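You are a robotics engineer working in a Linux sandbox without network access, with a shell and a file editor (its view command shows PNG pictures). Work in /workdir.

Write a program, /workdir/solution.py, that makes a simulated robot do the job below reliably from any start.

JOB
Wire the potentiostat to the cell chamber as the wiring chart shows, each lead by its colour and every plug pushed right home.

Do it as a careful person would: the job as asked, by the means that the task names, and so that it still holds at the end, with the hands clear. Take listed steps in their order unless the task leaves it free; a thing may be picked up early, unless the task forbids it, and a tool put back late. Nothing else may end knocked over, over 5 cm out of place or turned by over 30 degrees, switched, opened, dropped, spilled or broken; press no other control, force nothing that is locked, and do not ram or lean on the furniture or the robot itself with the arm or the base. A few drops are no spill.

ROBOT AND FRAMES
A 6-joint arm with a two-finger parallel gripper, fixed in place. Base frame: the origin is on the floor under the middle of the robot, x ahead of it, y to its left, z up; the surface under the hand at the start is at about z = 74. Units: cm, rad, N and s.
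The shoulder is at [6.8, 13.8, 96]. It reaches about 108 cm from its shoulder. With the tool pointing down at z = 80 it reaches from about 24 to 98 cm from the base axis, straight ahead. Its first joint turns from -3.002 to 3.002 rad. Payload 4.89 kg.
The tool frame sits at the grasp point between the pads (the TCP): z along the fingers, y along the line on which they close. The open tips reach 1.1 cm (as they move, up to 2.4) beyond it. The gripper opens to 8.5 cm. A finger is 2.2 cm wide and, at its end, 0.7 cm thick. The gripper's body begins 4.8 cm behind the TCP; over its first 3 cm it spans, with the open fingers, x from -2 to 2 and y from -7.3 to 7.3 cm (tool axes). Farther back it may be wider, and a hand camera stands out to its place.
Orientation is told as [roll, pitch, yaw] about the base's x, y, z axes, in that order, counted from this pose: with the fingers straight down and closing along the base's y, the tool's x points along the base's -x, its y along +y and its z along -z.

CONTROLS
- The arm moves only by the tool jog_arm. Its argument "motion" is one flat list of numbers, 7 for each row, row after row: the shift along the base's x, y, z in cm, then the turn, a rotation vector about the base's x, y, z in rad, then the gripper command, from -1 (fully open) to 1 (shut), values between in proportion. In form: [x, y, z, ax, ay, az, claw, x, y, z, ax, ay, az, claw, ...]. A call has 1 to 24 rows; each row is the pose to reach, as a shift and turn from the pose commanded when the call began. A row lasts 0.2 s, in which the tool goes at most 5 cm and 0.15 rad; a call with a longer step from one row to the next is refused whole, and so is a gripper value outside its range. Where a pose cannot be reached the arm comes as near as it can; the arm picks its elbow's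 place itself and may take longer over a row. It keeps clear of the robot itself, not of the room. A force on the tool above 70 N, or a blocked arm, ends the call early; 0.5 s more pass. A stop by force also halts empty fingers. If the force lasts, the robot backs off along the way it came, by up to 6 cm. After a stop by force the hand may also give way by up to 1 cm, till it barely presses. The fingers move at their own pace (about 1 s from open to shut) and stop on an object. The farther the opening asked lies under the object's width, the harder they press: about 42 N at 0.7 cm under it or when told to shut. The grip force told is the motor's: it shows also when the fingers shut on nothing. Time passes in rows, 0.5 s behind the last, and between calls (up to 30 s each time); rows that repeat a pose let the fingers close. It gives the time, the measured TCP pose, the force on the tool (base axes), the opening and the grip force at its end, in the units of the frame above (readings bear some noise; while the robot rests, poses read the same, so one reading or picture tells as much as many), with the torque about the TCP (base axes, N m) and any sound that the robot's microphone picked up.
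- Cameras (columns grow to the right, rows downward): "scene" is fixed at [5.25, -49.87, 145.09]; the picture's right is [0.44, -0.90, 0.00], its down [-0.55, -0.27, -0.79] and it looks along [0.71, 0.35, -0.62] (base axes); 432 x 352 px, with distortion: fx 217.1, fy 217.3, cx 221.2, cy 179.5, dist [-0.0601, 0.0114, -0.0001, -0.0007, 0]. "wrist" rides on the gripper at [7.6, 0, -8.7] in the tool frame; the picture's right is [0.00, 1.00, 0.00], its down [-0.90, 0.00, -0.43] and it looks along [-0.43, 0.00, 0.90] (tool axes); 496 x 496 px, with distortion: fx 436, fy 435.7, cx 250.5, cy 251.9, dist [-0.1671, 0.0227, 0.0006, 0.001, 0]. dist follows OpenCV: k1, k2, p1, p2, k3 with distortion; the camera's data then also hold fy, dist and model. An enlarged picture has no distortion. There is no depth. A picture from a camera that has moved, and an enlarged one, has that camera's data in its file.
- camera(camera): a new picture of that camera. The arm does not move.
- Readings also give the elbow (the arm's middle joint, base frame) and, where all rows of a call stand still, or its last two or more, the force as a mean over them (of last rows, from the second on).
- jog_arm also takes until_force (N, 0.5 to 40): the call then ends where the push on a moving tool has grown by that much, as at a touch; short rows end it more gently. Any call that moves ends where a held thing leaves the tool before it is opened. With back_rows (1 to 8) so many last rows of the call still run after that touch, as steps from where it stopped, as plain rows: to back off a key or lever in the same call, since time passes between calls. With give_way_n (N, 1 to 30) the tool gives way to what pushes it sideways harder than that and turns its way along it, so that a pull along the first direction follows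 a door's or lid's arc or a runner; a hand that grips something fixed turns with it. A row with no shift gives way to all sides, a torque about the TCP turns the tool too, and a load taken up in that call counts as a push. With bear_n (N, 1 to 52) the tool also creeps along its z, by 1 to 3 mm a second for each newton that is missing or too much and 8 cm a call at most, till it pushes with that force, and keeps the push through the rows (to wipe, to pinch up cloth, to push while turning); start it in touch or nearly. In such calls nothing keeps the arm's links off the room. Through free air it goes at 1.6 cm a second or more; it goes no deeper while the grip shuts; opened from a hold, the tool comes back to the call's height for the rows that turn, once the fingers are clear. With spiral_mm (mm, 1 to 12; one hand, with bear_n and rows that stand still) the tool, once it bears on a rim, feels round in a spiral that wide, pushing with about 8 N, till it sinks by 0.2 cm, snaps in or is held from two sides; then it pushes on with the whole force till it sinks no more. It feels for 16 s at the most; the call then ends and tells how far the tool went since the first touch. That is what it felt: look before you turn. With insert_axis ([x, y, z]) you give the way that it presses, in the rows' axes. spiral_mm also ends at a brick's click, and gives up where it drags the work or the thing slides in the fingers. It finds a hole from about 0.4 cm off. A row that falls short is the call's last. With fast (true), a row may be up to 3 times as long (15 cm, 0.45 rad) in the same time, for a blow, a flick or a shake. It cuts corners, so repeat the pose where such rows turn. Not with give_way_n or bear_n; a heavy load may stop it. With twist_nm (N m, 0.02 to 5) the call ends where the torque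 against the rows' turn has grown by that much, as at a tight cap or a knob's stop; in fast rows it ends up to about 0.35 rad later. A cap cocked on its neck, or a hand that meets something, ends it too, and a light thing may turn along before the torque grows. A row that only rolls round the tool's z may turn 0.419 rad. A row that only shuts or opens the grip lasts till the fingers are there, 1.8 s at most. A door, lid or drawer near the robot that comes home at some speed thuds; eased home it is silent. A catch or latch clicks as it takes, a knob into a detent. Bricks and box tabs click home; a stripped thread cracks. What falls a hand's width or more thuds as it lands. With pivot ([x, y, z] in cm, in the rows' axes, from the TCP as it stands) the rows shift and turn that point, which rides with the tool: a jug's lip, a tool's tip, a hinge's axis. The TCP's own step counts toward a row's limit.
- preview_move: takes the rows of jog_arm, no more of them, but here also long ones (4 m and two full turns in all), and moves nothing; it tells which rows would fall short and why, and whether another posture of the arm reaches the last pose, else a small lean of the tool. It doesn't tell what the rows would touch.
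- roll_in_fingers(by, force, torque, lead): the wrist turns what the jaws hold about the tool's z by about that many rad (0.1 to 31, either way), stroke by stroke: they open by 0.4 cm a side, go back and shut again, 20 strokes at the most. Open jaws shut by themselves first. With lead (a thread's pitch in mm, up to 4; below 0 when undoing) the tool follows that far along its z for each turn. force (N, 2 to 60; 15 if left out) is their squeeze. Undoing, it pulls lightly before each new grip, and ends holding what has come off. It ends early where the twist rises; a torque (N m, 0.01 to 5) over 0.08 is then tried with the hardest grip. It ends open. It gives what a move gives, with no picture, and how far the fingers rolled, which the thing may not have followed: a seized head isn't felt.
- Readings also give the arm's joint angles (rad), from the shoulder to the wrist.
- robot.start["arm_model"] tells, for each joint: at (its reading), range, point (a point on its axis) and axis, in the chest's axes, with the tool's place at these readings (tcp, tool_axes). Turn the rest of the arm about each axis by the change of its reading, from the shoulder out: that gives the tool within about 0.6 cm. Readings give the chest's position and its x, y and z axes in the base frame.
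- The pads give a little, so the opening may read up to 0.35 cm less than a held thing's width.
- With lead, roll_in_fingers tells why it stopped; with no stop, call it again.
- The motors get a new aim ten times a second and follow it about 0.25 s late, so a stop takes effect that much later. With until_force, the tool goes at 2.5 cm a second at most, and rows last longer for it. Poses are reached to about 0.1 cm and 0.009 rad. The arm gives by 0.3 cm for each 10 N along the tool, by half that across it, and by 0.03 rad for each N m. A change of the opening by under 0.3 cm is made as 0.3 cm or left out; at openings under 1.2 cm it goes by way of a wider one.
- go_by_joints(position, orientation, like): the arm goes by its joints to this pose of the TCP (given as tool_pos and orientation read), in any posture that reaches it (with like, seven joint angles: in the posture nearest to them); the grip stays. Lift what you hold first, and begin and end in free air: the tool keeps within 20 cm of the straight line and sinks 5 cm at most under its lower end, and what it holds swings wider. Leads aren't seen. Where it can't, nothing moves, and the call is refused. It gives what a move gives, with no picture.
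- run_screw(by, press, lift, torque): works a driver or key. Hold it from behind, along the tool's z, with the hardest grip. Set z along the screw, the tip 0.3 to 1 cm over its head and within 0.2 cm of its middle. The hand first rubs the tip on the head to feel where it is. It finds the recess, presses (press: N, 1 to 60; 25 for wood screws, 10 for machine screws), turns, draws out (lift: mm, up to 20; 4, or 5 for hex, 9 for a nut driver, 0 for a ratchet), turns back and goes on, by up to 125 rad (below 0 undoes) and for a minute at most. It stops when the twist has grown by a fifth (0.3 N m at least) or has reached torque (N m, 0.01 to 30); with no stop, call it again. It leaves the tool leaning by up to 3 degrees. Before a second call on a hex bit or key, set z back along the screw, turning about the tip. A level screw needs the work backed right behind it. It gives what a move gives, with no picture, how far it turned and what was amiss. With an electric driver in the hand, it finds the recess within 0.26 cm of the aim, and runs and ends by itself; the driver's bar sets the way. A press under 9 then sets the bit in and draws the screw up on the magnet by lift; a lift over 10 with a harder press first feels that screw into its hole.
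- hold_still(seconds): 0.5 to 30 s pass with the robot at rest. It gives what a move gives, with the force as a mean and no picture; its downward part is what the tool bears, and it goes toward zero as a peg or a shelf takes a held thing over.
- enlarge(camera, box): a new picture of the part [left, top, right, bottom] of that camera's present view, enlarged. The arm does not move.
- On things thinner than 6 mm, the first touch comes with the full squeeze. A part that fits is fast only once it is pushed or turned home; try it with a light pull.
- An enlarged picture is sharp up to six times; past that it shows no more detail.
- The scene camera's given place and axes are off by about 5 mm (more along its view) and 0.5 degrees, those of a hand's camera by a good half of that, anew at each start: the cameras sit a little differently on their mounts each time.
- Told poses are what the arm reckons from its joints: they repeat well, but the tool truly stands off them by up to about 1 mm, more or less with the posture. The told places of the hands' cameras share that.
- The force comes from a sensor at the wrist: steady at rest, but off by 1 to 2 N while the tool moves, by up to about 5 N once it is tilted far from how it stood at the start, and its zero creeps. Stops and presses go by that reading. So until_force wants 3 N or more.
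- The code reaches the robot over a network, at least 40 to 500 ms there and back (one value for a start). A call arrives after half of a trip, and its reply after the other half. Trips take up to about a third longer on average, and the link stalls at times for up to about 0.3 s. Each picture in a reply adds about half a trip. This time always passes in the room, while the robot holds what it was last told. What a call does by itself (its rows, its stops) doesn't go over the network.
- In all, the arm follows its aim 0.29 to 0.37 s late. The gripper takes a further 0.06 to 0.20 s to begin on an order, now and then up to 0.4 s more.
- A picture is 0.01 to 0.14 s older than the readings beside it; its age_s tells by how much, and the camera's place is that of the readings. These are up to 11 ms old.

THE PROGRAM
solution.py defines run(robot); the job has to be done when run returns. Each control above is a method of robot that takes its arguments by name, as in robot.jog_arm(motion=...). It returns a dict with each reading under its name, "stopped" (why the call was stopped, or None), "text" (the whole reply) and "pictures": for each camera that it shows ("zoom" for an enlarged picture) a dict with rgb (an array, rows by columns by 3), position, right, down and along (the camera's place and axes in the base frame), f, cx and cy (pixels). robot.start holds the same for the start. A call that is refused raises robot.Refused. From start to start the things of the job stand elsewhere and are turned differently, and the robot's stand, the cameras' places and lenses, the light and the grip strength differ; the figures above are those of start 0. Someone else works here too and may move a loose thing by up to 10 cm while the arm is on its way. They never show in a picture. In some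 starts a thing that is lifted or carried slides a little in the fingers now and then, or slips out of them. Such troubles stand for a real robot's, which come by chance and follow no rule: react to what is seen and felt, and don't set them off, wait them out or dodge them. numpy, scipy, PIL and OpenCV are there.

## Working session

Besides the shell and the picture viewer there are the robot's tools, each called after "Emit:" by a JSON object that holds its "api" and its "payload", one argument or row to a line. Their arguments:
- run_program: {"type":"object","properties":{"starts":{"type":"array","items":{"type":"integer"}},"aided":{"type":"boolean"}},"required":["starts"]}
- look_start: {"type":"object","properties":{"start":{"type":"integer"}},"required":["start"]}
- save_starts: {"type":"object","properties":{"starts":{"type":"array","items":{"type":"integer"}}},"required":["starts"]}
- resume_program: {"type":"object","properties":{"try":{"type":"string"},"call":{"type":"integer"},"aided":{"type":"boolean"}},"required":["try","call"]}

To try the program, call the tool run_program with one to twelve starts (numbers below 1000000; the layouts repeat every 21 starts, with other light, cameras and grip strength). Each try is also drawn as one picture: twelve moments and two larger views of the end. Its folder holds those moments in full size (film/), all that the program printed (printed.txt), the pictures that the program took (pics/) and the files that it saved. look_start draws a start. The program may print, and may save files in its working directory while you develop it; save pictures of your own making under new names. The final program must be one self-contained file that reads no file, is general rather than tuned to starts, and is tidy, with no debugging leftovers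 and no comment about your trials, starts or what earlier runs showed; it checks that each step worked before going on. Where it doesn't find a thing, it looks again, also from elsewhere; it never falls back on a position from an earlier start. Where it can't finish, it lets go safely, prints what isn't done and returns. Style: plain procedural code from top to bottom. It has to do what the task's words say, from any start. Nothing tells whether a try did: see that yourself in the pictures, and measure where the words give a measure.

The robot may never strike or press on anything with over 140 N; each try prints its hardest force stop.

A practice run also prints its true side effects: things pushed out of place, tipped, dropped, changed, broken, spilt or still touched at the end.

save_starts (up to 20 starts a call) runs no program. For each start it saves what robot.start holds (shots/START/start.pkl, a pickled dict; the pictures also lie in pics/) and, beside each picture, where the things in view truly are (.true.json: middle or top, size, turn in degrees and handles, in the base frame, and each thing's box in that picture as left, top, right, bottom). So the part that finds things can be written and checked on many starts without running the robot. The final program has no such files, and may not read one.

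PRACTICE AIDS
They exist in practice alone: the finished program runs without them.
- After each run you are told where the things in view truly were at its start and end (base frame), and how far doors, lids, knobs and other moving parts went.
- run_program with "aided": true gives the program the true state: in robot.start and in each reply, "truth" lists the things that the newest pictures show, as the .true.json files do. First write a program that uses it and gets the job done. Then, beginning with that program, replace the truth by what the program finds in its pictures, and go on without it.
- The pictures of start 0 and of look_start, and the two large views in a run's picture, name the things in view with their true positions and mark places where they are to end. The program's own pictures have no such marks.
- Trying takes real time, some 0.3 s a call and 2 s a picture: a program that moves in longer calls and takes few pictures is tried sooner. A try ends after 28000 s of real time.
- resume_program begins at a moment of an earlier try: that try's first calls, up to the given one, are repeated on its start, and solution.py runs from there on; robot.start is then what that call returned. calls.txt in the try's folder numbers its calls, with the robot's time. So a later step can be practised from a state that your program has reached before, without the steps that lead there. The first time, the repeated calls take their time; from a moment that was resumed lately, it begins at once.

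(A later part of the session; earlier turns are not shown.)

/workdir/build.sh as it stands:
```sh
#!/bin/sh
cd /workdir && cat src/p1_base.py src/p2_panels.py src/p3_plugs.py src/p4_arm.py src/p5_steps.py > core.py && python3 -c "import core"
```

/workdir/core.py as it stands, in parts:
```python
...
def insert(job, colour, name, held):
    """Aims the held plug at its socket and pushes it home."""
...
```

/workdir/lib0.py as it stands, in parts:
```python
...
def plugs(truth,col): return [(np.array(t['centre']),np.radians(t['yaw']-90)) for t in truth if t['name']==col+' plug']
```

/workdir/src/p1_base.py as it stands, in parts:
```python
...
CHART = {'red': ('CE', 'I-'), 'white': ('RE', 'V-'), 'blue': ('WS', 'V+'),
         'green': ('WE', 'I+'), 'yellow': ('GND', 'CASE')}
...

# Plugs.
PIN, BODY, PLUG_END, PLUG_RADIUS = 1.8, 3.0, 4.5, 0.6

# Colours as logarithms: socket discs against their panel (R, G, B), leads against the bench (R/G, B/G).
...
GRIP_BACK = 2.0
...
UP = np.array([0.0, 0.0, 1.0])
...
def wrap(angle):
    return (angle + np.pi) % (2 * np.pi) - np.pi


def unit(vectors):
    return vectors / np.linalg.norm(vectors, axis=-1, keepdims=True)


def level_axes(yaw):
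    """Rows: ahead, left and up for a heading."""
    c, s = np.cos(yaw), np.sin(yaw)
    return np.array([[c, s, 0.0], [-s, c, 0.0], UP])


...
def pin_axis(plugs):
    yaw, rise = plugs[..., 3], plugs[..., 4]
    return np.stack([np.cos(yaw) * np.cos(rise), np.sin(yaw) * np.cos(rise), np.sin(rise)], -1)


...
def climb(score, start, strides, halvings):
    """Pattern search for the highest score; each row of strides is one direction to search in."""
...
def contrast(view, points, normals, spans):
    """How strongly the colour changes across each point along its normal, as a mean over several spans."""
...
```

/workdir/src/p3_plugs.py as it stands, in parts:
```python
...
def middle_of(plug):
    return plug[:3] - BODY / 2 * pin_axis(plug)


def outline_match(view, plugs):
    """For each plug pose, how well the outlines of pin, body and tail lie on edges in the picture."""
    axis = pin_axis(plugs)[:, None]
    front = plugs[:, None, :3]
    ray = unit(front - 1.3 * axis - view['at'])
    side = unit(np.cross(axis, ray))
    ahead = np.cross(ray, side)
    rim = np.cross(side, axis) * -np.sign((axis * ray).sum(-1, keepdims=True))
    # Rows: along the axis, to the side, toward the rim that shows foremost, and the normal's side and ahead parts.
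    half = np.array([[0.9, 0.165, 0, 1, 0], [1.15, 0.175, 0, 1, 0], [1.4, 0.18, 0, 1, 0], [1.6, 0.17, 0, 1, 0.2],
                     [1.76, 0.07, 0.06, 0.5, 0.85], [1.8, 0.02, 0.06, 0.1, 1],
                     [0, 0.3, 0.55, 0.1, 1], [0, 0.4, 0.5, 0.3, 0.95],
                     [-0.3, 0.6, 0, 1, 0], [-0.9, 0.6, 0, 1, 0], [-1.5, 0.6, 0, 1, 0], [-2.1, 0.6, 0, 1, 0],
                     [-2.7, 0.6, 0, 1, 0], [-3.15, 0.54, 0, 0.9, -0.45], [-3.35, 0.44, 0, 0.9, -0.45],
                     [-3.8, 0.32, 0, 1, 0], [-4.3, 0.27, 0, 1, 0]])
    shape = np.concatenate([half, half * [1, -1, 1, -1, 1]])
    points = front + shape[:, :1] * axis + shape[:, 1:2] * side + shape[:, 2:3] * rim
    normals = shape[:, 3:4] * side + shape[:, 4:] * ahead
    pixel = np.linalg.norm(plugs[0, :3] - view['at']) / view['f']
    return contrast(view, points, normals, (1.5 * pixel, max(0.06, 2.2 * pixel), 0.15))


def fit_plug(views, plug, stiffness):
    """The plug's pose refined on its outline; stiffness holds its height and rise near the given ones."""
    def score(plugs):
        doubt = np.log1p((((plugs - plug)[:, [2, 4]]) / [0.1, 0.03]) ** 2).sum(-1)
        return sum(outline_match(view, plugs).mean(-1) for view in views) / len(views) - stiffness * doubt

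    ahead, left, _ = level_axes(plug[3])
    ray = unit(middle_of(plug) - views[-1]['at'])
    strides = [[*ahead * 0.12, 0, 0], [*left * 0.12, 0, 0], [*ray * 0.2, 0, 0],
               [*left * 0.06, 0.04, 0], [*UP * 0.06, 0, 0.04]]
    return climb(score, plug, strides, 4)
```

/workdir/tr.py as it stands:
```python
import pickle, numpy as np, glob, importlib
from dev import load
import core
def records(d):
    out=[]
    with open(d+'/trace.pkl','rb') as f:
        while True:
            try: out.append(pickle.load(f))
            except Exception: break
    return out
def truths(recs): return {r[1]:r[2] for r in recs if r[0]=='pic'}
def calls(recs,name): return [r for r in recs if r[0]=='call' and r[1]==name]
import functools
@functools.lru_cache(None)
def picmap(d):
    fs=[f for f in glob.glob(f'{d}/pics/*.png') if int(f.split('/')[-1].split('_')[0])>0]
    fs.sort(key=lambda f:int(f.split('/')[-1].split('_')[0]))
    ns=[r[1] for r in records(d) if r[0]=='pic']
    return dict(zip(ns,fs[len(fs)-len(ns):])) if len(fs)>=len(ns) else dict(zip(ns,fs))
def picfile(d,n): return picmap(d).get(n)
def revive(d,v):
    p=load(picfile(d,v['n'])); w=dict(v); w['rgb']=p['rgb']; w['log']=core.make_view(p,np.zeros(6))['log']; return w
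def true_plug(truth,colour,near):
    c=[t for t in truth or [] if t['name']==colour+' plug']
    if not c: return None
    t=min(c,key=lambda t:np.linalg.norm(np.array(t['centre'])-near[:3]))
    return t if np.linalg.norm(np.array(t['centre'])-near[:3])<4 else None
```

```bash
cd /workdir && python3 - <<'E'
s=open('src/p3_plugs.py').read()
a=s.index("    # Rows: along the axis"); b=s.index("    shape = np.concatenate")
s=s[:a]+s[b:]
s=s.replace("shape = np.concatenate([half, half * [1, -1, 1, -1, 1]])","shape = np.concatenate([OUTLINE, OUTLINE * [1, -1, 1, -1, 1]])")
s=s.replace("return contrast(view, points, normals, (1.5 * pixel, max(0.06, 2.2 * pixel), 0.15))","return contrast(view, points, normals, (1.5 * pixel, max(0.06, 2.2 * pixel), 0.15)).mean(-1)")
s=s[:s.index("def fit_plug")]+'''def fit_plug(views, plug, firmness):
    """The plug's pose refined on its outline, and the match; firmness holds its height and rise near the given."""
    def score(plugs):
        lifted = plugs[:, 2] - GRIP_BACK * np.sin(plugs[:, 4] - plug[4]) - plug[2]
        doubt = 0.3 * (lifted / 0.1) ** 2 + np.log1p(((plugs[:, 4] - plug[4]) / 0.01) ** 2)
        return np.mean([outline_match(view, plugs) for view in views], 0) - firmness * doubt

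    ahead, left, _ = level_axes(plug[3])
    ray = unit(middle_of(plug) - views[-1]['at'])
    strides = [[*ahead * 0.12, 0, 0], [*left * 0.12, 0, 0], [*ray * 0.2, 0, 0],
               [*left * 0.06, 0.04, 0], [*UP * 0.08, 0, 0.04]]
    return climb(score, plug, strides, 4)


def right_way_round(view, plug):
    """Of a plug and its reverse, the one whose outline fits the view better, and the match."""
    reverse = np.r_[plug[:3] - (BODY + 0.2) * pin_axis(plug), wrap(plug[3] + np.pi), 0]
    return max((fit_plug([view], way, 0.01) for way in (plug, reverse)), key=lambda fit: fit[1])


'''
open('src/p3_plugs.py','w').write(s)
s=open('src/p1_base.py').read()
s=s.replace("""# Plugs.
PIN, BODY, PLUG_END, PLUG_RADIUS = 1.8, 3.0, 4.5, 0.6
""","""# Plugs: lengths from the front of the body. Each row of the outline is a point on one side of it (along the
# pin, sideways, toward the rim that shows foremost) and its normal (sideways, ahead), longer where it is less sure.
PIN, BODY, PLUG_END, PLUG_RADIUS = 1.8, 3.0, 4.5, 0.6
OUTLINE = np.array([[0.7, 0.19, 0, 1, 0], [1.0, 0.195, 0, 1, 0], [1.3, 0.19, 0, 1, 0.05], [1.56, 0.18, 0, 0.95, 0.3],
                    [1.73, 0.11, 0.03, 0.7, 0.7], [1.8, 0.03, 0.05, 0.2, 1],
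                    [-0.08, 0.3, 0.55, 0.2, 2.5], [-0.08, 0.4, 0.5, 0.8, 2.3],
                    [-0.3, 0.6, 0, 2.5, 0], [-1.1, 0.6, 0, 2.5, 0], [-1.9, 0.6, 0, 2.5, 0], [-2.7, 0.6, 0, 2.5, 0],
                    [-3.21, 0.56, 0, 0.9, -0.45], [-3.42, 0.49, 0, 0.85, -0.5], [-3.7, 0.355, 0, 1, -0.1],
                    [-4.0, 0.317, 0, 1, -0.1], [-4.3, 0.282, 0, 1, -0.1], [-4.53, 0.23, 0, 0.3, -0.95]])
""")
open('src/p1_base.py','w').write(s)
E
./build.sh; cat > tmp/flip.py <<'E'
import sys; sys.path.insert(0,'/workdir')
from tr import *
from core import *
import time
rows=[];two=[]
for d in sorted(glob.glob('runs/010_start*')):
    R=records(d); T=truths(R)
    for r in calls(R,'plugs_near'):
        job,v,colour,point,reach=r[4]
        if reach>10: continue
        v=revive(d,v)
        for m,p in r[5][1]:
            t=true_plug(T[v['n']],colour,p-np.r_[0.8*pin_axis(p),0,0])
            rev=np.r_[p[:3]-3.2*pin_axis(p),wrap(p[3]+np.pi),0]
            t0=time.time(); a=fit_plug([v],p,0.01); b=fit_plug([v],rev,0.01); t0=time.time()-t0
            ok=t is not None and np.linalg.norm(np.array(t['centre'])-middle_of(p))<1.5
            rows.append((colour,ok,m,a[1],b[1],np.linalg.norm(p[:3]-v['at']),t0))
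    for r in calls(R,'fit_plug'):
        if len(r[4][0])<2: continue
        vs=[revive(d,v) for v in r[4][0]]; p,m=fit_plug(vs,r[4][1],0.0005)
        c=[t for t in T[vs[-1]['n']] if 'plug' in t['name']]; cen=p[:3]-0.8*pin_axis(p); t=min(c,key=lambda t:np.linalg.norm(t['centre']-cen))
        two.append([*(level_axes(p[3])@(cen-t['centre'])),p[4],t['centre'][2],t['tilt'],m])
for c in CHART:
    for far in (0,1):
        g=np.array([r[2:5] for r in rows if r[0]==c and r[1] and (r[5]>30)==far]); print(c,far,len(g),'right',np.sort(g[:,1])[[0,1,-1]].round(2),'rev',np.sort(g[:,2])[[0,-2,-1]].round(2),'margin',np.sort(g[:,1]-g[:,2])[:2].round(2))
print([(r[0],*np.round(r[2:5],2).tolist()) for r in rows if not r[1]], np.mean([r[6] for r in rows]))
two=np.array(two); print(np.median(two,0).round(3),two.std(0).round(3)); print(two[(np.abs(two[:,2])>0.15)|(np.abs(two[:,3])>0.03)|(two[:,4]>74.65)].round(2))
E
python3 tmp/flip.py
```

```text
red 0 12 right [0.79 0.86 0.89] rev [0.54 0.65 0.65] margin [0.23 0.23]
red 1 12 right [0.87 0.88 0.9 ] rev [0.64 0.67 0.67] margin [0.22 0.22]
white 0 10 right [0.73 0.75 0.79] rev [0.46 0.51 0.51] margin [0.27 0.27]
white 1 10 right [0.75 0.76 0.8 ] rev [0.51 0.54 0.55] margin [0.23 0.23]
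blue 0 12 right [0.74 0.75 0.78] rev [0.5  0.53 0.53] margin [0.23 0.24]
blue 1 12 right [0.77 0.77 0.79] rev [0.53 0.55 0.56] margin [0.22 0.22]
green 0 11 right [0.56 0.69 0.72] rev [0.44 0.48 0.5 ] margin [0.06 0.23]
green 1 12 right [0.67 0.71 0.74] rev [0.47 0.5  0.52] margin [0.19 0.2 ]
yellow 0 11 right [0.65 0.85 0.91] rev [0.61 0.67 0.89] margin [-0.24  0.23]
yellow 1 11 right [0.66 0.87 0.92] rev [0.67 0.7  0.9 ] margin [-0.24  0.2 ]
[('white', 0.58, 0.49, 0.35)] 0.1409492388106229
[ 4.60e-02  2.80e-02  1.60e-02 -2.00e-02  7.46e+01  9.00e+01  7.78e-01] [0.284 0.051 0.056 0.039 0.036 1.784 0.075]
[[ 6.00e-02  5.00e-02 -6.00e-02 -2.00e-02  7.47e+01  9.00e+01  8.80e-01]
 [ 5.00e-02  8.00e-02  6.00e-02 -3.00e-02  7.46e+01  9.00e+01  7.40e-01]
 [ 2.00e-01  7.00e-02  8.00e-02 -3.00e-02  7.46e+01  9.00e+01  7.00e-01]
 [ 9.00e-02  6.00e-02  5.00e-02 -2.20e-01  7.48e+01  7.90e+01  7.30e-01]
 [ 8.00e-02 -4.00e-02  7.00e-02 -4.00e-02  7.46e+01  9.00e+01  9.10e-01]
 [ 1.76e+00  8.00e-02  1.20e-01  1.00e-01  7.46e+01  9.00e+01  6.70e-01]]
```

```bash
cd /workdir; cat build.sh; wc -l src/*.py; cat src/p1_base.py
```

```text
#!/bin/sh
cd /workdir && cat src/p1_base.py src/p2_panels.py src/p3_plugs.py src/p4_arm.py src/p5_steps.py > core.py && python3 -c "import core"
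  178 src/p1_base.py
  102 src/p2_panels.py
  106 src/p3_plugs.py
   84 src/p4_arm.py
  313 src/p5_steps.py
  783 total
"""Wire the potentiostat to the cell chamber with five banana leads.

Lengths are in cm, angles in rad, forces in N, places in the robot's base frame.
A box's pose is (x, y, yaw) of the middle of its front panel, yaw pointing into the box.
A plug's pose is (x, y, z, yaw, rise) of the front of its body, yaw and rise pointing along its pin.
"""
import itertools

import cv2
import numpy as np
from scipy import ndimage, optimize
from scipy.spatial.transform import Rotation

# The sockets of each panel from left to right, and the wiring chart.
LABELS = {'potentiostat': ('WE', 'WS', 'RE', 'CE', 'GND'), 'chamber': ('I-', 'V-', 'V+', 'I+', 'CASE')}
CHART = {'red': ('CE', 'I-'), 'white': ('RE', 'V-'), 'blue': ('WS', 'V+'),
         'green': ('WE', 'I+'), 'yellow': ('GND', 'CASE')}

# Boxes: depth, width and height; sockets in a box's own axes (inward, left, up).
BENCH = 74.0
BOX_SIZE = {'potentiostat': (12.0, 20.0, 7.3), 'chamber': (11.0, 20.0, 7.8)}
SOCKETS = np.array([[0.0, 3.6 * (2 - k), 3.0] for k in range(5)])
DISC_RADIUS, RING_RADIUS, HOLE_RADIUS = 1.0, 0.325, 0.25

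# Plugs: lengths from the front of the body. Each row of the outline is a point on one side of it (along the
# pin, sideways, toward the rim that shows foremost) and its normal (sideways, ahead), longer where it is less sure.
PIN, BODY, PLUG_END, PLUG_RADIUS = 1.8, 3.0, 4.5, 0.6
OUTLINE = np.array([[0.7, 0.19, 0, 1, 0], [1.0, 0.195, 0, 1, 0], [1.3, 0.19, 0, 1, 0.05], [1.56, 0.18, 0, 0.95, 0.3],
                    [1.73, 0.11, 0.03, 0.7, 0.7], [1.8, 0.03, 0.05, 0.2, 1],
                    [-0.08, 0.3, 0.55, 0.2, 2.5], [-0.08, 0.4, 0.5, 0.8, 2.3],
                    [-0.3, 0.6, 0, 2.5, 0], [-1.1, 0.6, 0, 2.5, 0], [-1.9, 0.6, 0, 2.5, 0], [-2.7, 0.6, 0, 2.5, 0],
                    [-3.21, 0.56, 0, 0.9, -0.45], [-3.42, 0.49, 0, 0.85, -0.5], [-3.7, 0.355, 0, 1, -0.1],
                    [-4.0, 0.317, 0, 1, -0.1], [-4.3, 0.282, 0, 1, -0.1], [-4.53, 0.23, 0, 0.3, -0.95]])

# Colours as logarithms: socket discs against their panel (R, G, B), leads against the bench (R/G, B/G).
DISC_COLOUR = {'potentiostat': np.array([[0.25, 1.1, 0.2], [0.0, 0.7, 1.25], [1.85, 1.7, 1.55],
                                         [1.6, 0.0, -0.25], [1.8, 1.5, -0.25]]),
               'chamber': np.full((5, 3), -1.3)}
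TINT = {'red': (1.2, -0.18), 'green': (-0.54, -0.65), 'blue': (-0.36, 0.48), 'yellow': (0.25, -1.16),
        'gold': (0.25, -0.6)}

# The hand: the fingertips' reach past the TCP, how far behind a plug's front it grips, its openings.
FINGERTIP = 2.42
GRIP_BACK = 2.0
WIDE, AJAR, SHUT = 8.5, 2.6, 0.0

# Heights of the TCP for going about and for the overview; the pin's gap to the panel while it is aimed.
CARRY, OVERVIEW = BENCH + 12.5, BENCH + 38
STAND_OFF = 1.8

UP = np.array([0.0, 0.0, 1.0])


# ---------------------------------------------------------------- geometry

def wrap(angle):
    return (angle + np.pi) % (2 * np.pi) - np.pi


def unit(vectors):
    return vectors / np.linalg.norm(vectors, axis=-1, keepdims=True)


def level_axes(yaw):
    """Rows: ahead, left and up for a heading."""
    c, s = np.cos(yaw), np.sin(yaw)
    return np.array([[c, s, 0.0], [-s, c, 0.0], UP])


def tool_axes(orientation):
    """Columns: the tool's x, y and z."""
    return Rotation.from_euler('xyz', orientation).as_matrix() * [-1, 1, -1]


def place(poses, local):
    """Points given in the axes of things that stand on the bench at (x, y, yaw), in the base frame."""
    poses, local = np.asarray(poses, float), np.asarray(local, float)
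    x, y, yaw = (poses[..., i].reshape(poses.shape[:-1] + (1,) * (local.ndim - 1)) for i in range(3))
    c, s = np.cos(yaw), np.sin(yaw)
    return np.stack(np.broadcast_arrays(x + c * local[..., 0] - s * local[..., 1],
                                        y + s * local[..., 0] + c * local[..., 1], BENCH + local[..., 2]), -1)


def in_axes_of(pose, points):
    """The inverse of place."""
    return (np.asarray(points) - [pose[0], pose[1], BENCH]) @ level_axes(pose[2]).T


def pin_axis(plugs):
    yaw, rise = plugs[..., 3], plugs[..., 4]
    return np.stack([np.cos(yaw) * np.cos(rise), np.sin(yaw) * np.cos(rise), np.sin(rise)], -1)


def lattice(*ranges):
    """All combinations of the given values, one in each row."""
    return np.array(list(itertools.product(*ranges)), float)


def bench_grid(low, high, step, z):
    x, y = np.meshgrid(np.arange(low[0], high[0], step), np.arange(low[1], high[1], step), indexing='ij')
    return np.stack([x, y, np.full_like(x, z)], -1)


def climb(score, start, strides, halvings):
    """Pattern search for the highest score; each row of strides is one direction to search in."""
    moves = lattice(*[(0, -1, 1)] * len(strides)) @ np.asarray(strides, float)
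    best = np.array(start, float)
    for _ in range(halvings):
        for _ in range(10):
            values = score(best + moves)
            pick = np.argmax(values)
            best = best + moves[pick]
            if pick == 0:
                break
        moves = moves / 2
    return best, values[pick]


# ---------------------------------------------------------------- pictures

def mounted(view, mount):
    """The view with its camera's told place and axes corrected by a shift and a turn in the camera's axes."""
    told = np.array([view['right'], view['down'], view['along']], float)
    return dict(view, at=np.array(view['position']) + mount[:3] @ told,
                axes=Rotation.from_rotvec(mount[3:]).as_matrix() @ told)


def make_view(picture, mount):
    view = mounted(picture, mount)
    view['log'] = np.log(cv2.GaussianBlur(picture['rgb'].astype(np.float32), (0, 0), 0.7) + 8)
    return view


def project(view, points):
    seen = (np.asarray(points) - view['at']) @ view['axes'].T
    depth = np.maximum(seen[..., 2], 1e-3)
    x, y = seen[..., 0] / depth, seen[..., 1] / depth
    squared = np.minimum(x * x + y * y, 4)
    if 'dist' in view:
        k1, k2, p1, p2, k3 = view['dist']
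        gain = 1 + squared * (k1 + squared * (k2 + squared * k3))
        x, y = (x * gain + 2 * p1 * x * y + p2 * (squared + 2 * x * x),
                y * gain + p1 * (squared + 2 * y * y) + 2 * p2 * x * y)
    pixels = np.stack([view['f'] * x + view['cx'], view.get('fy', view['f']) * y + view['cy']], -1)
    return np.where(((seen[..., 2] < 1) | (squared > 1.2))[..., None], -1e3, pixels)


def sample(view, points):
    """The log colours seen at the points, and whether they lie in the picture."""
    pixels = project(view, points).astype(np.float32)
    count = pixels.size // 2
    block = np.resize(pixels, (count // 1024 + 1, 1024, 2))
    colours = cv2.remap(view['log'], block, None, cv2.INTER_LINEAR, borderMode=cv2.BORDER_REPLICATE)
    inside = ((pixels >= 0) & (pixels <= np.array(view['log'].shape[1::-1]) - 1)).all(-1)
    return colours.reshape(-1, 3)[:count].reshape(pixels.shape[:-1] + (3,)), inside


def hidden_by(view, points, origin, axes, low, high):
    """Whether a block, given by its bounds in its own axes, stands between the camera and the points."""
    eye = (view['at'] - origin) @ axes.T
    rays = (points - view['at']) @ axes.T + 1e-9
    first, second = (np.array(low) - eye) / rays, (np.array(high) - eye) / rays
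    enter, leave = np.minimum(first, second).max(-1), np.maximum(first, second).min(-1)
    return (enter < leave) & (enter < 1) & (leave > 0)


def contrast(view, points, normals, spans):
    """How strongly the colour changes across each point along its normal, as a mean over several spans."""
    total = 0
    for span in spans:
        inner, inner_seen = sample(view, points - span * normals)
        outer, outer_seen = sample(view, points + span * normals)
        change = inner - outer
        change = change - 0.6 * change.mean(-1, keepdims=True)
        total = total + np.tanh(np.linalg.norm(change, axis=-1) / 0.6) * (inner_seen & outer_seen)
    return total / len(spans)
```

```bash
cd /workdir; cat src/p2_panels.py src/p3_plugs.py
```

```text
# ---------------------------------------------------------------- seeing the boxes

def socket_match(view, name, poses):
    """For each pose of a box, how much each of its five sockets looks like one, from 0 to 1."""
    offsets = np.array([[0, 0.62, 0], [0, -0.62, 0], [0, 0, 0.6], [0, 0, -0.6],
                        [0, 1.6, 0], [0, -1.6, 0], [0, 1.2, -1.2], [0, -1.2, -1.2]])
    colours, seen = sample(view, place(poses, SOCKETS[:, None] + offsets))
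    disc, panel = colours[..., :4, :], colours[..., 4:, :]
    change, wanted = disc.mean(-2) - panel.mean(-2), unit(DISC_COLOUR[name])
    along = (change * wanted).sum(-1)
    astray = np.linalg.norm(change - along[..., None] * wanted, axis=-1)
    uneven = np.linalg.norm(disc.std(-2), axis=-1) + np.linalg.norm(panel.std(-2), axis=-1)
    scale = 0.35 * np.linalg.norm(DISC_COLOUR[name], axis=1) + 0.65 * np.abs(along)
    return np.clip((along - astray - uneven) / scale, 0, 1) * seen.all(-1)


def find_panel(views, name, low, high):
    """The pose of a box whose panel lies within the bounds, and the match of each of its sockets."""
    grid = bench_grid(low, high, 0.2, BENCH + SOCKETS[0, 2])
    guesses = [np.zeros(3)]
    for view in views:
        colours, seen = sample(view, grid)
        blob = cv2.GaussianBlur(colours, (0, 0), 3) - cv2.GaussianBlur(colours, (0, 0), 7)
        blob = np.linalg.norm(blob, axis=-1) * seen
        peaks = (blob == ndimage.maximum_filter(blob, 7)) & (blob > 0.1)
        spots = grid[peaks][np.argsort(-blob[peaks])[:250]]
        if len(spots):
            poses = np.concatenate([np.c_[spots[:, :2] - left * level_axes(yaw)[1, :2], np.full(len(spots), yaw)]
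                                    for yaw in np.radians(np.arange(-60, 61, 3)) for left in SOCKETS[:, 1]])
            guesses += list(poses[np.argsort(-socket_match(view, name, poses).sum(-1))[:25]])
    nudges = lattice(np.linspace(-0.4, 0.4, 5), np.linspace(-0.4, 0.4, 5), (-0.025, 0, 0.025))
    poses = (np.array(guesses)[:, None] + nudges).reshape(-1, 3)
    matches = np.max([socket_match(view, name, poses) for view in views], 0)
    best = np.argmax(matches.sum(-1))
    return poses[best], matches[best]


def find_socket(view, centre, yaw, reach):
    """The middle of the socket near centre in a panel's plane, and how clearly its hole shows."""
    _, left, _ = level_axes(yaw)
    turns = np.linspace(0, 2 * np.pi, 24, endpoint=False)[:, None]
    spokes = np.cos(turns) * left + np.sin(turns) * UP
    span = max(0.05, 1.3 * np.linalg.norm(centre - view['at']) / view['f'])

    def hole(middles):
        dark, seen = sample(view, middles[:, None] + (HOLE_RADIUS - span) * spokes)
        light, _ = sample(view, middles[:, None] + (HOLE_RADIUS + RING_RADIUS) / 2 * spokes)
        return (np.tanh((light - dark).mean(-1)) * seen).mean(-1)

    def score(middles):
        rim = contrast(view, middles[:, None] + DISC_RADIUS * spokes, spokes, (span, 2 * span))
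        return rim.mean(-1) + hole(middles)

    steps = np.arange(-reach, reach + 0.01, 0.06)
    guesses = centre + lattice(steps, steps) @ [left, UP]
    middle, _ = climb(score, guesses[np.argmax(score(guesses))], [0.03 * left, 0.03 * UP], 3)
    return middle, hole(middle[None])[0]


def adjust(sightings, boxes):
    """The camera mount's error and the boxes' poses that best explain the sockets seen from several sides."""
    names = list(boxes)

    def misfit(values):
        errors = [values[:3] / 0.3, values[3:6] / 0.006]
        for view, name, index, pixel in sightings:
            pose = values[6 + 3 * names.index(name):][:3]
            errors.append((project(mounted(view, values[:6]), place(pose, SOCKETS[index])) - pixel) / 0.7)
        return np.concatenate(errors)

    start = np.concatenate([np.zeros(6)] + [boxes[name] for name in names])
    values = optimize.least_squares(misfit, start, loss='soft_l1', x_scale='jac').x
    return values[:6], {name: values[6 + 3 * i:][:3] for i, name in enumerate(names)}


def lettering(view, poses):
    """The brightness over the lettered strip above the sockets, scaled for correlation, for each pose of a box."""
    colours, seen = sample(view, place(poses, lattice([0], np.arange(-9.4, 9.5, 0.2), np.arange(4.2, 6.9, 0.2))))
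    light = colours.mean(-1)
    light = (light - (light * seen).sum(-1, keepdims=True) / (seen.sum(-1, keepdims=True) + 1e-9)) * seen
    return light / (np.linalg.norm(light, axis=-1, keepdims=True) + 1e-9)


def follow_box(view, face, pose):
    """The pose near the given one at which a box's known lettering shows, and its correlation."""
    guesses = pose + lattice(np.arange(-0.8, 0.9, 0.2), np.arange(-0.8, 0.9, 0.2), (-0.04, 0, 0.04))
    return climb(lambda poses: lettering(view, poses) @ face,
                 guesses[np.argmax(lettering(view, guesses) @ face)], np.diag([0.1, 0.1, 0.015]), 4)


def find_bench_edge(views, front):
    """The x at which the bench's colour ends, looking back from the boxes' front."""
    grid = bench_grid((front - 45, -15), (front - 3, 50), 0.25, BENCH)
    colours, seen = (np.concatenate(part, 1) for part in zip(*[sample(view, grid) for view in views]))
    rows = seen.sum(1) > 40
    tints = np.array([np.median(row[mask] - row[mask].mean(-1, keepdims=True), 0)
                      for row, mask in zip(colours[rows], seen[rows])])
    foreign = np.linalg.norm(tints - np.median(tints[-20:], 0), axis=1) > 0.09
    xs = grid[rows, 0, 0]
    return xs[foreign].max() if foreign.any() else xs.min()


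# ---------------------------------------------------------------- seeing the plugs

def map_bench(job, view, low, high, step=0.1):
    """A plan of part of the bench that tells for each colour how much each spot shows it, from 0 to 1."""
    grid = bench_grid(low, high, step, BENCH + PLUG_RADIUS)
    colours, seen = sample(view, grid)
    for name, pose in job['boxes'].items():
        depth, width, height = BOX_SIZE[name]
        seen &= ~hidden_by(view, grid, place(pose, [0, 0, 0]), level_axes(pose[2]),
                           (0, -width / 2 - 0.2, 0), (depth + 0.2, width / 2 + 0.2, height + 0.1))
    for side in (-1, 1):
        seen &= ~hidden_by(view, grid, view['tcp'], view['tool'].T * [[1], [side], [1]],
                           (-3, view['opening'] / 2 - 0.1, -6), (1.3, 8, FINGERTIP))
    top = seen & (grid[..., 0] > job['edge'] + 0.5)
    plan = {'grid': grid, 'step': step, 'seen': seen}
    if top.sum() < 200:
        return dict(plan, **{name: np.zeros(seen.shape) for name in list(TINT) + ['white']})
    colours = colours - np.median(colours[top], 0)
    tint = colours[..., [0, 2]] - colours[..., 1:2]
    for name, wanted in TINT.items():
        along, astray = tint @ wanted, np.abs(tint @ [wanted[1], -wanted[0]])
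        plan[name] = np.clip(((along - astray) / np.dot(wanted, wanted) - 0.15) / 0.45, 0, 1) * seen
    light = np.clip(128 + 80 * colours.mean(-1) * top, 0, 255).astype(np.uint8)
    lighter = (light.astype(float) - cv2.medianBlur(light, int(2.5 / step) * 2 + 1)) / 80
    paleness = np.clip((0.45 - np.linalg.norm(tint - [0.12, -0.08], axis=-1)) / 0.2, 0, 1)
    plan['white'] = np.clip((lighter - 0.1) / 0.25, 0, 1) * paleness * seen
    return plan


def read_plan(plan, layer, poses, along, across):
    """The mean of a layer of the plan over a patch of spots, for each pose (x, y, yaw)."""
    spots = place(poses, lattice(along, across, [0]))[..., :2]
    cells = (spots - plan['grid'][0, 0, :2]) / plan['step']
    return ndimage.map_coordinates(layer, np.moveaxis(cells, -1, 0), order=1).mean(-1)


def plug_match(plan, colour, poses):
    """How much the plan shows a plug of that colour at each pose (x, y, yaw); 1 is perfect."""
    own, body = plan[colour], np.linspace(-2.7, -0.3, 5)
    return (0.6 * read_plan(plan, own, poses, body, (-0.38, 0, 0.38))
            - 0.4 * read_plan(plan, own, poses, body, (-1.05, 1.05))
            + 0.2 * read_plan(plan, own, poses, (-3.4, -3.9, -4.4, -4.8), [0])
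            - 0.2 * read_plan(plan, own, poses, (-3.9, -4.4), (-0.65, 0.65))
            - 0.3 * read_plan(plan, own, poses, (0.5, 1.0), (-0.5, 0.5))
            - 0.2 * read_plan(plan, own, poses, (2.3, 2.7, 3.1), [0])
            + 0.2 * read_plan(plan, plan['gold'] - own * (colour != 'yellow'), poses, (0.6, 1.0, 1.4), [0]))


def spot_plugs(plan, colour):
    """The plugs of one colour on the plan as (match, pose), the clearest first."""
    blob = cv2.GaussianBlur(plan[colour].astype(np.float32), (0, 0), 0.5 / plan['step'])
    peaks = (blob == ndimage.maximum_filter(blob, int(1.5 / plan['step']))) & (blob > 0.4)
    ways = lattice(np.arange(0, 2 * np.pi, 0.13), np.arange(0.3, 2.8, 0.3))
    fronts = np.c_[ways[:, 1] * np.cos(ways[:, 0]), ways[:, 1] * np.sin(ways[:, 0]), ways[:, 0]]
    found = []
    for x, y, _ in plan['grid'][peaks][np.argsort(-blob[peaks])[:12]]:
        guesses = fronts + [x, y, 0]
        pose, match = climb(lambda poses: plug_match(plan, colour, poses),
                            guesses[np.argmax(plug_match(plan, colour, guesses))], np.diag([0.1, 0.1, 0.06]), 2)
        found.append((match, np.array([pose[0], pose[1], BENCH + PLUG_RADIUS, wrap(pose[2]), 0.0])))
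    kept = []
    for match, plug in sorted(found, key=lambda entry: -entry[0]):
        if match > 0.55 and all(np.linalg.norm(middle_of(plug) - middle_of(other)) > 1.1 for _, other in kept):
            kept.append((match, plug))
    return kept


def middle_of(plug):
    return plug[:3] - BODY / 2 * pin_axis(plug)


def outline_match(view, plugs):
    """For each plug pose, how well the outlines of pin, body and tail lie on edges in the picture."""
    axis = pin_axis(plugs)[:, None]
    front = plugs[:, None, :3]
    ray = unit(front - 1.3 * axis - view['at'])
    side = unit(np.cross(axis, ray))
    ahead = np.cross(ray, side)
    rim = np.cross(side, axis) * -np.sign((axis * ray).sum(-1, keepdims=True))
    shape = np.concatenate([OUTLINE, OUTLINE * [1, -1, 1, -1, 1]])
    points = front + shape[:, :1] * axis + shape[:, 1:2] * side + shape[:, 2:3] * rim
    normals = shape[:, 3:4] * side + shape[:, 4:] * ahead
    pixel = np.linalg.norm(plugs[0, :3] - view['at']) / view['f']
    return contrast(view, points, normals, (1.5 * pixel, max(0.06, 2.2 * pixel), 0.15)).mean(-1)


def fit_plug(views, plug, firmness):
    """The plug's pose refined on its outline, and the match; firmness holds its height and rise near the given."""
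    def score(plugs):
        lifted = plugs[:, 2] - GRIP_BACK * np.sin(plugs[:, 4] - plug[4]) - plug[2]
        doubt = 0.3 * (lifted / 0.1) ** 2 + np.log1p(((plugs[:, 4] - plug[4]) / 0.01) ** 2)
        return np.mean([outline_match(view, plugs) for view in views], 0) - firmness * doubt

    ahead, left, _ = level_axes(plug[3])
    ray = unit(middle_of(plug) - views[-1]['at'])
    strides = [[*ahead * 0.12, 0, 0], [*left * 0.12, 0, 0], [*ray * 0.2, 0, 0],
               [*left * 0.06, 0.04, 0], [*UP * 0.08, 0, 0.04]]
    return climb(score, plug, strides, 4)


def right_way_round(view, plug):
    """Of a plug and its reverse, the one whose outline fits the view better, and the match."""
    reverse = np.r_[plug[:3] - (BODY + 0.2) * pin_axis(plug), wrap(plug[3] + np.pi), 0]
    return max((fit_plug([view], way, 0.01) for way in (plug, reverse)), key=lambda fit: fit[1])
```

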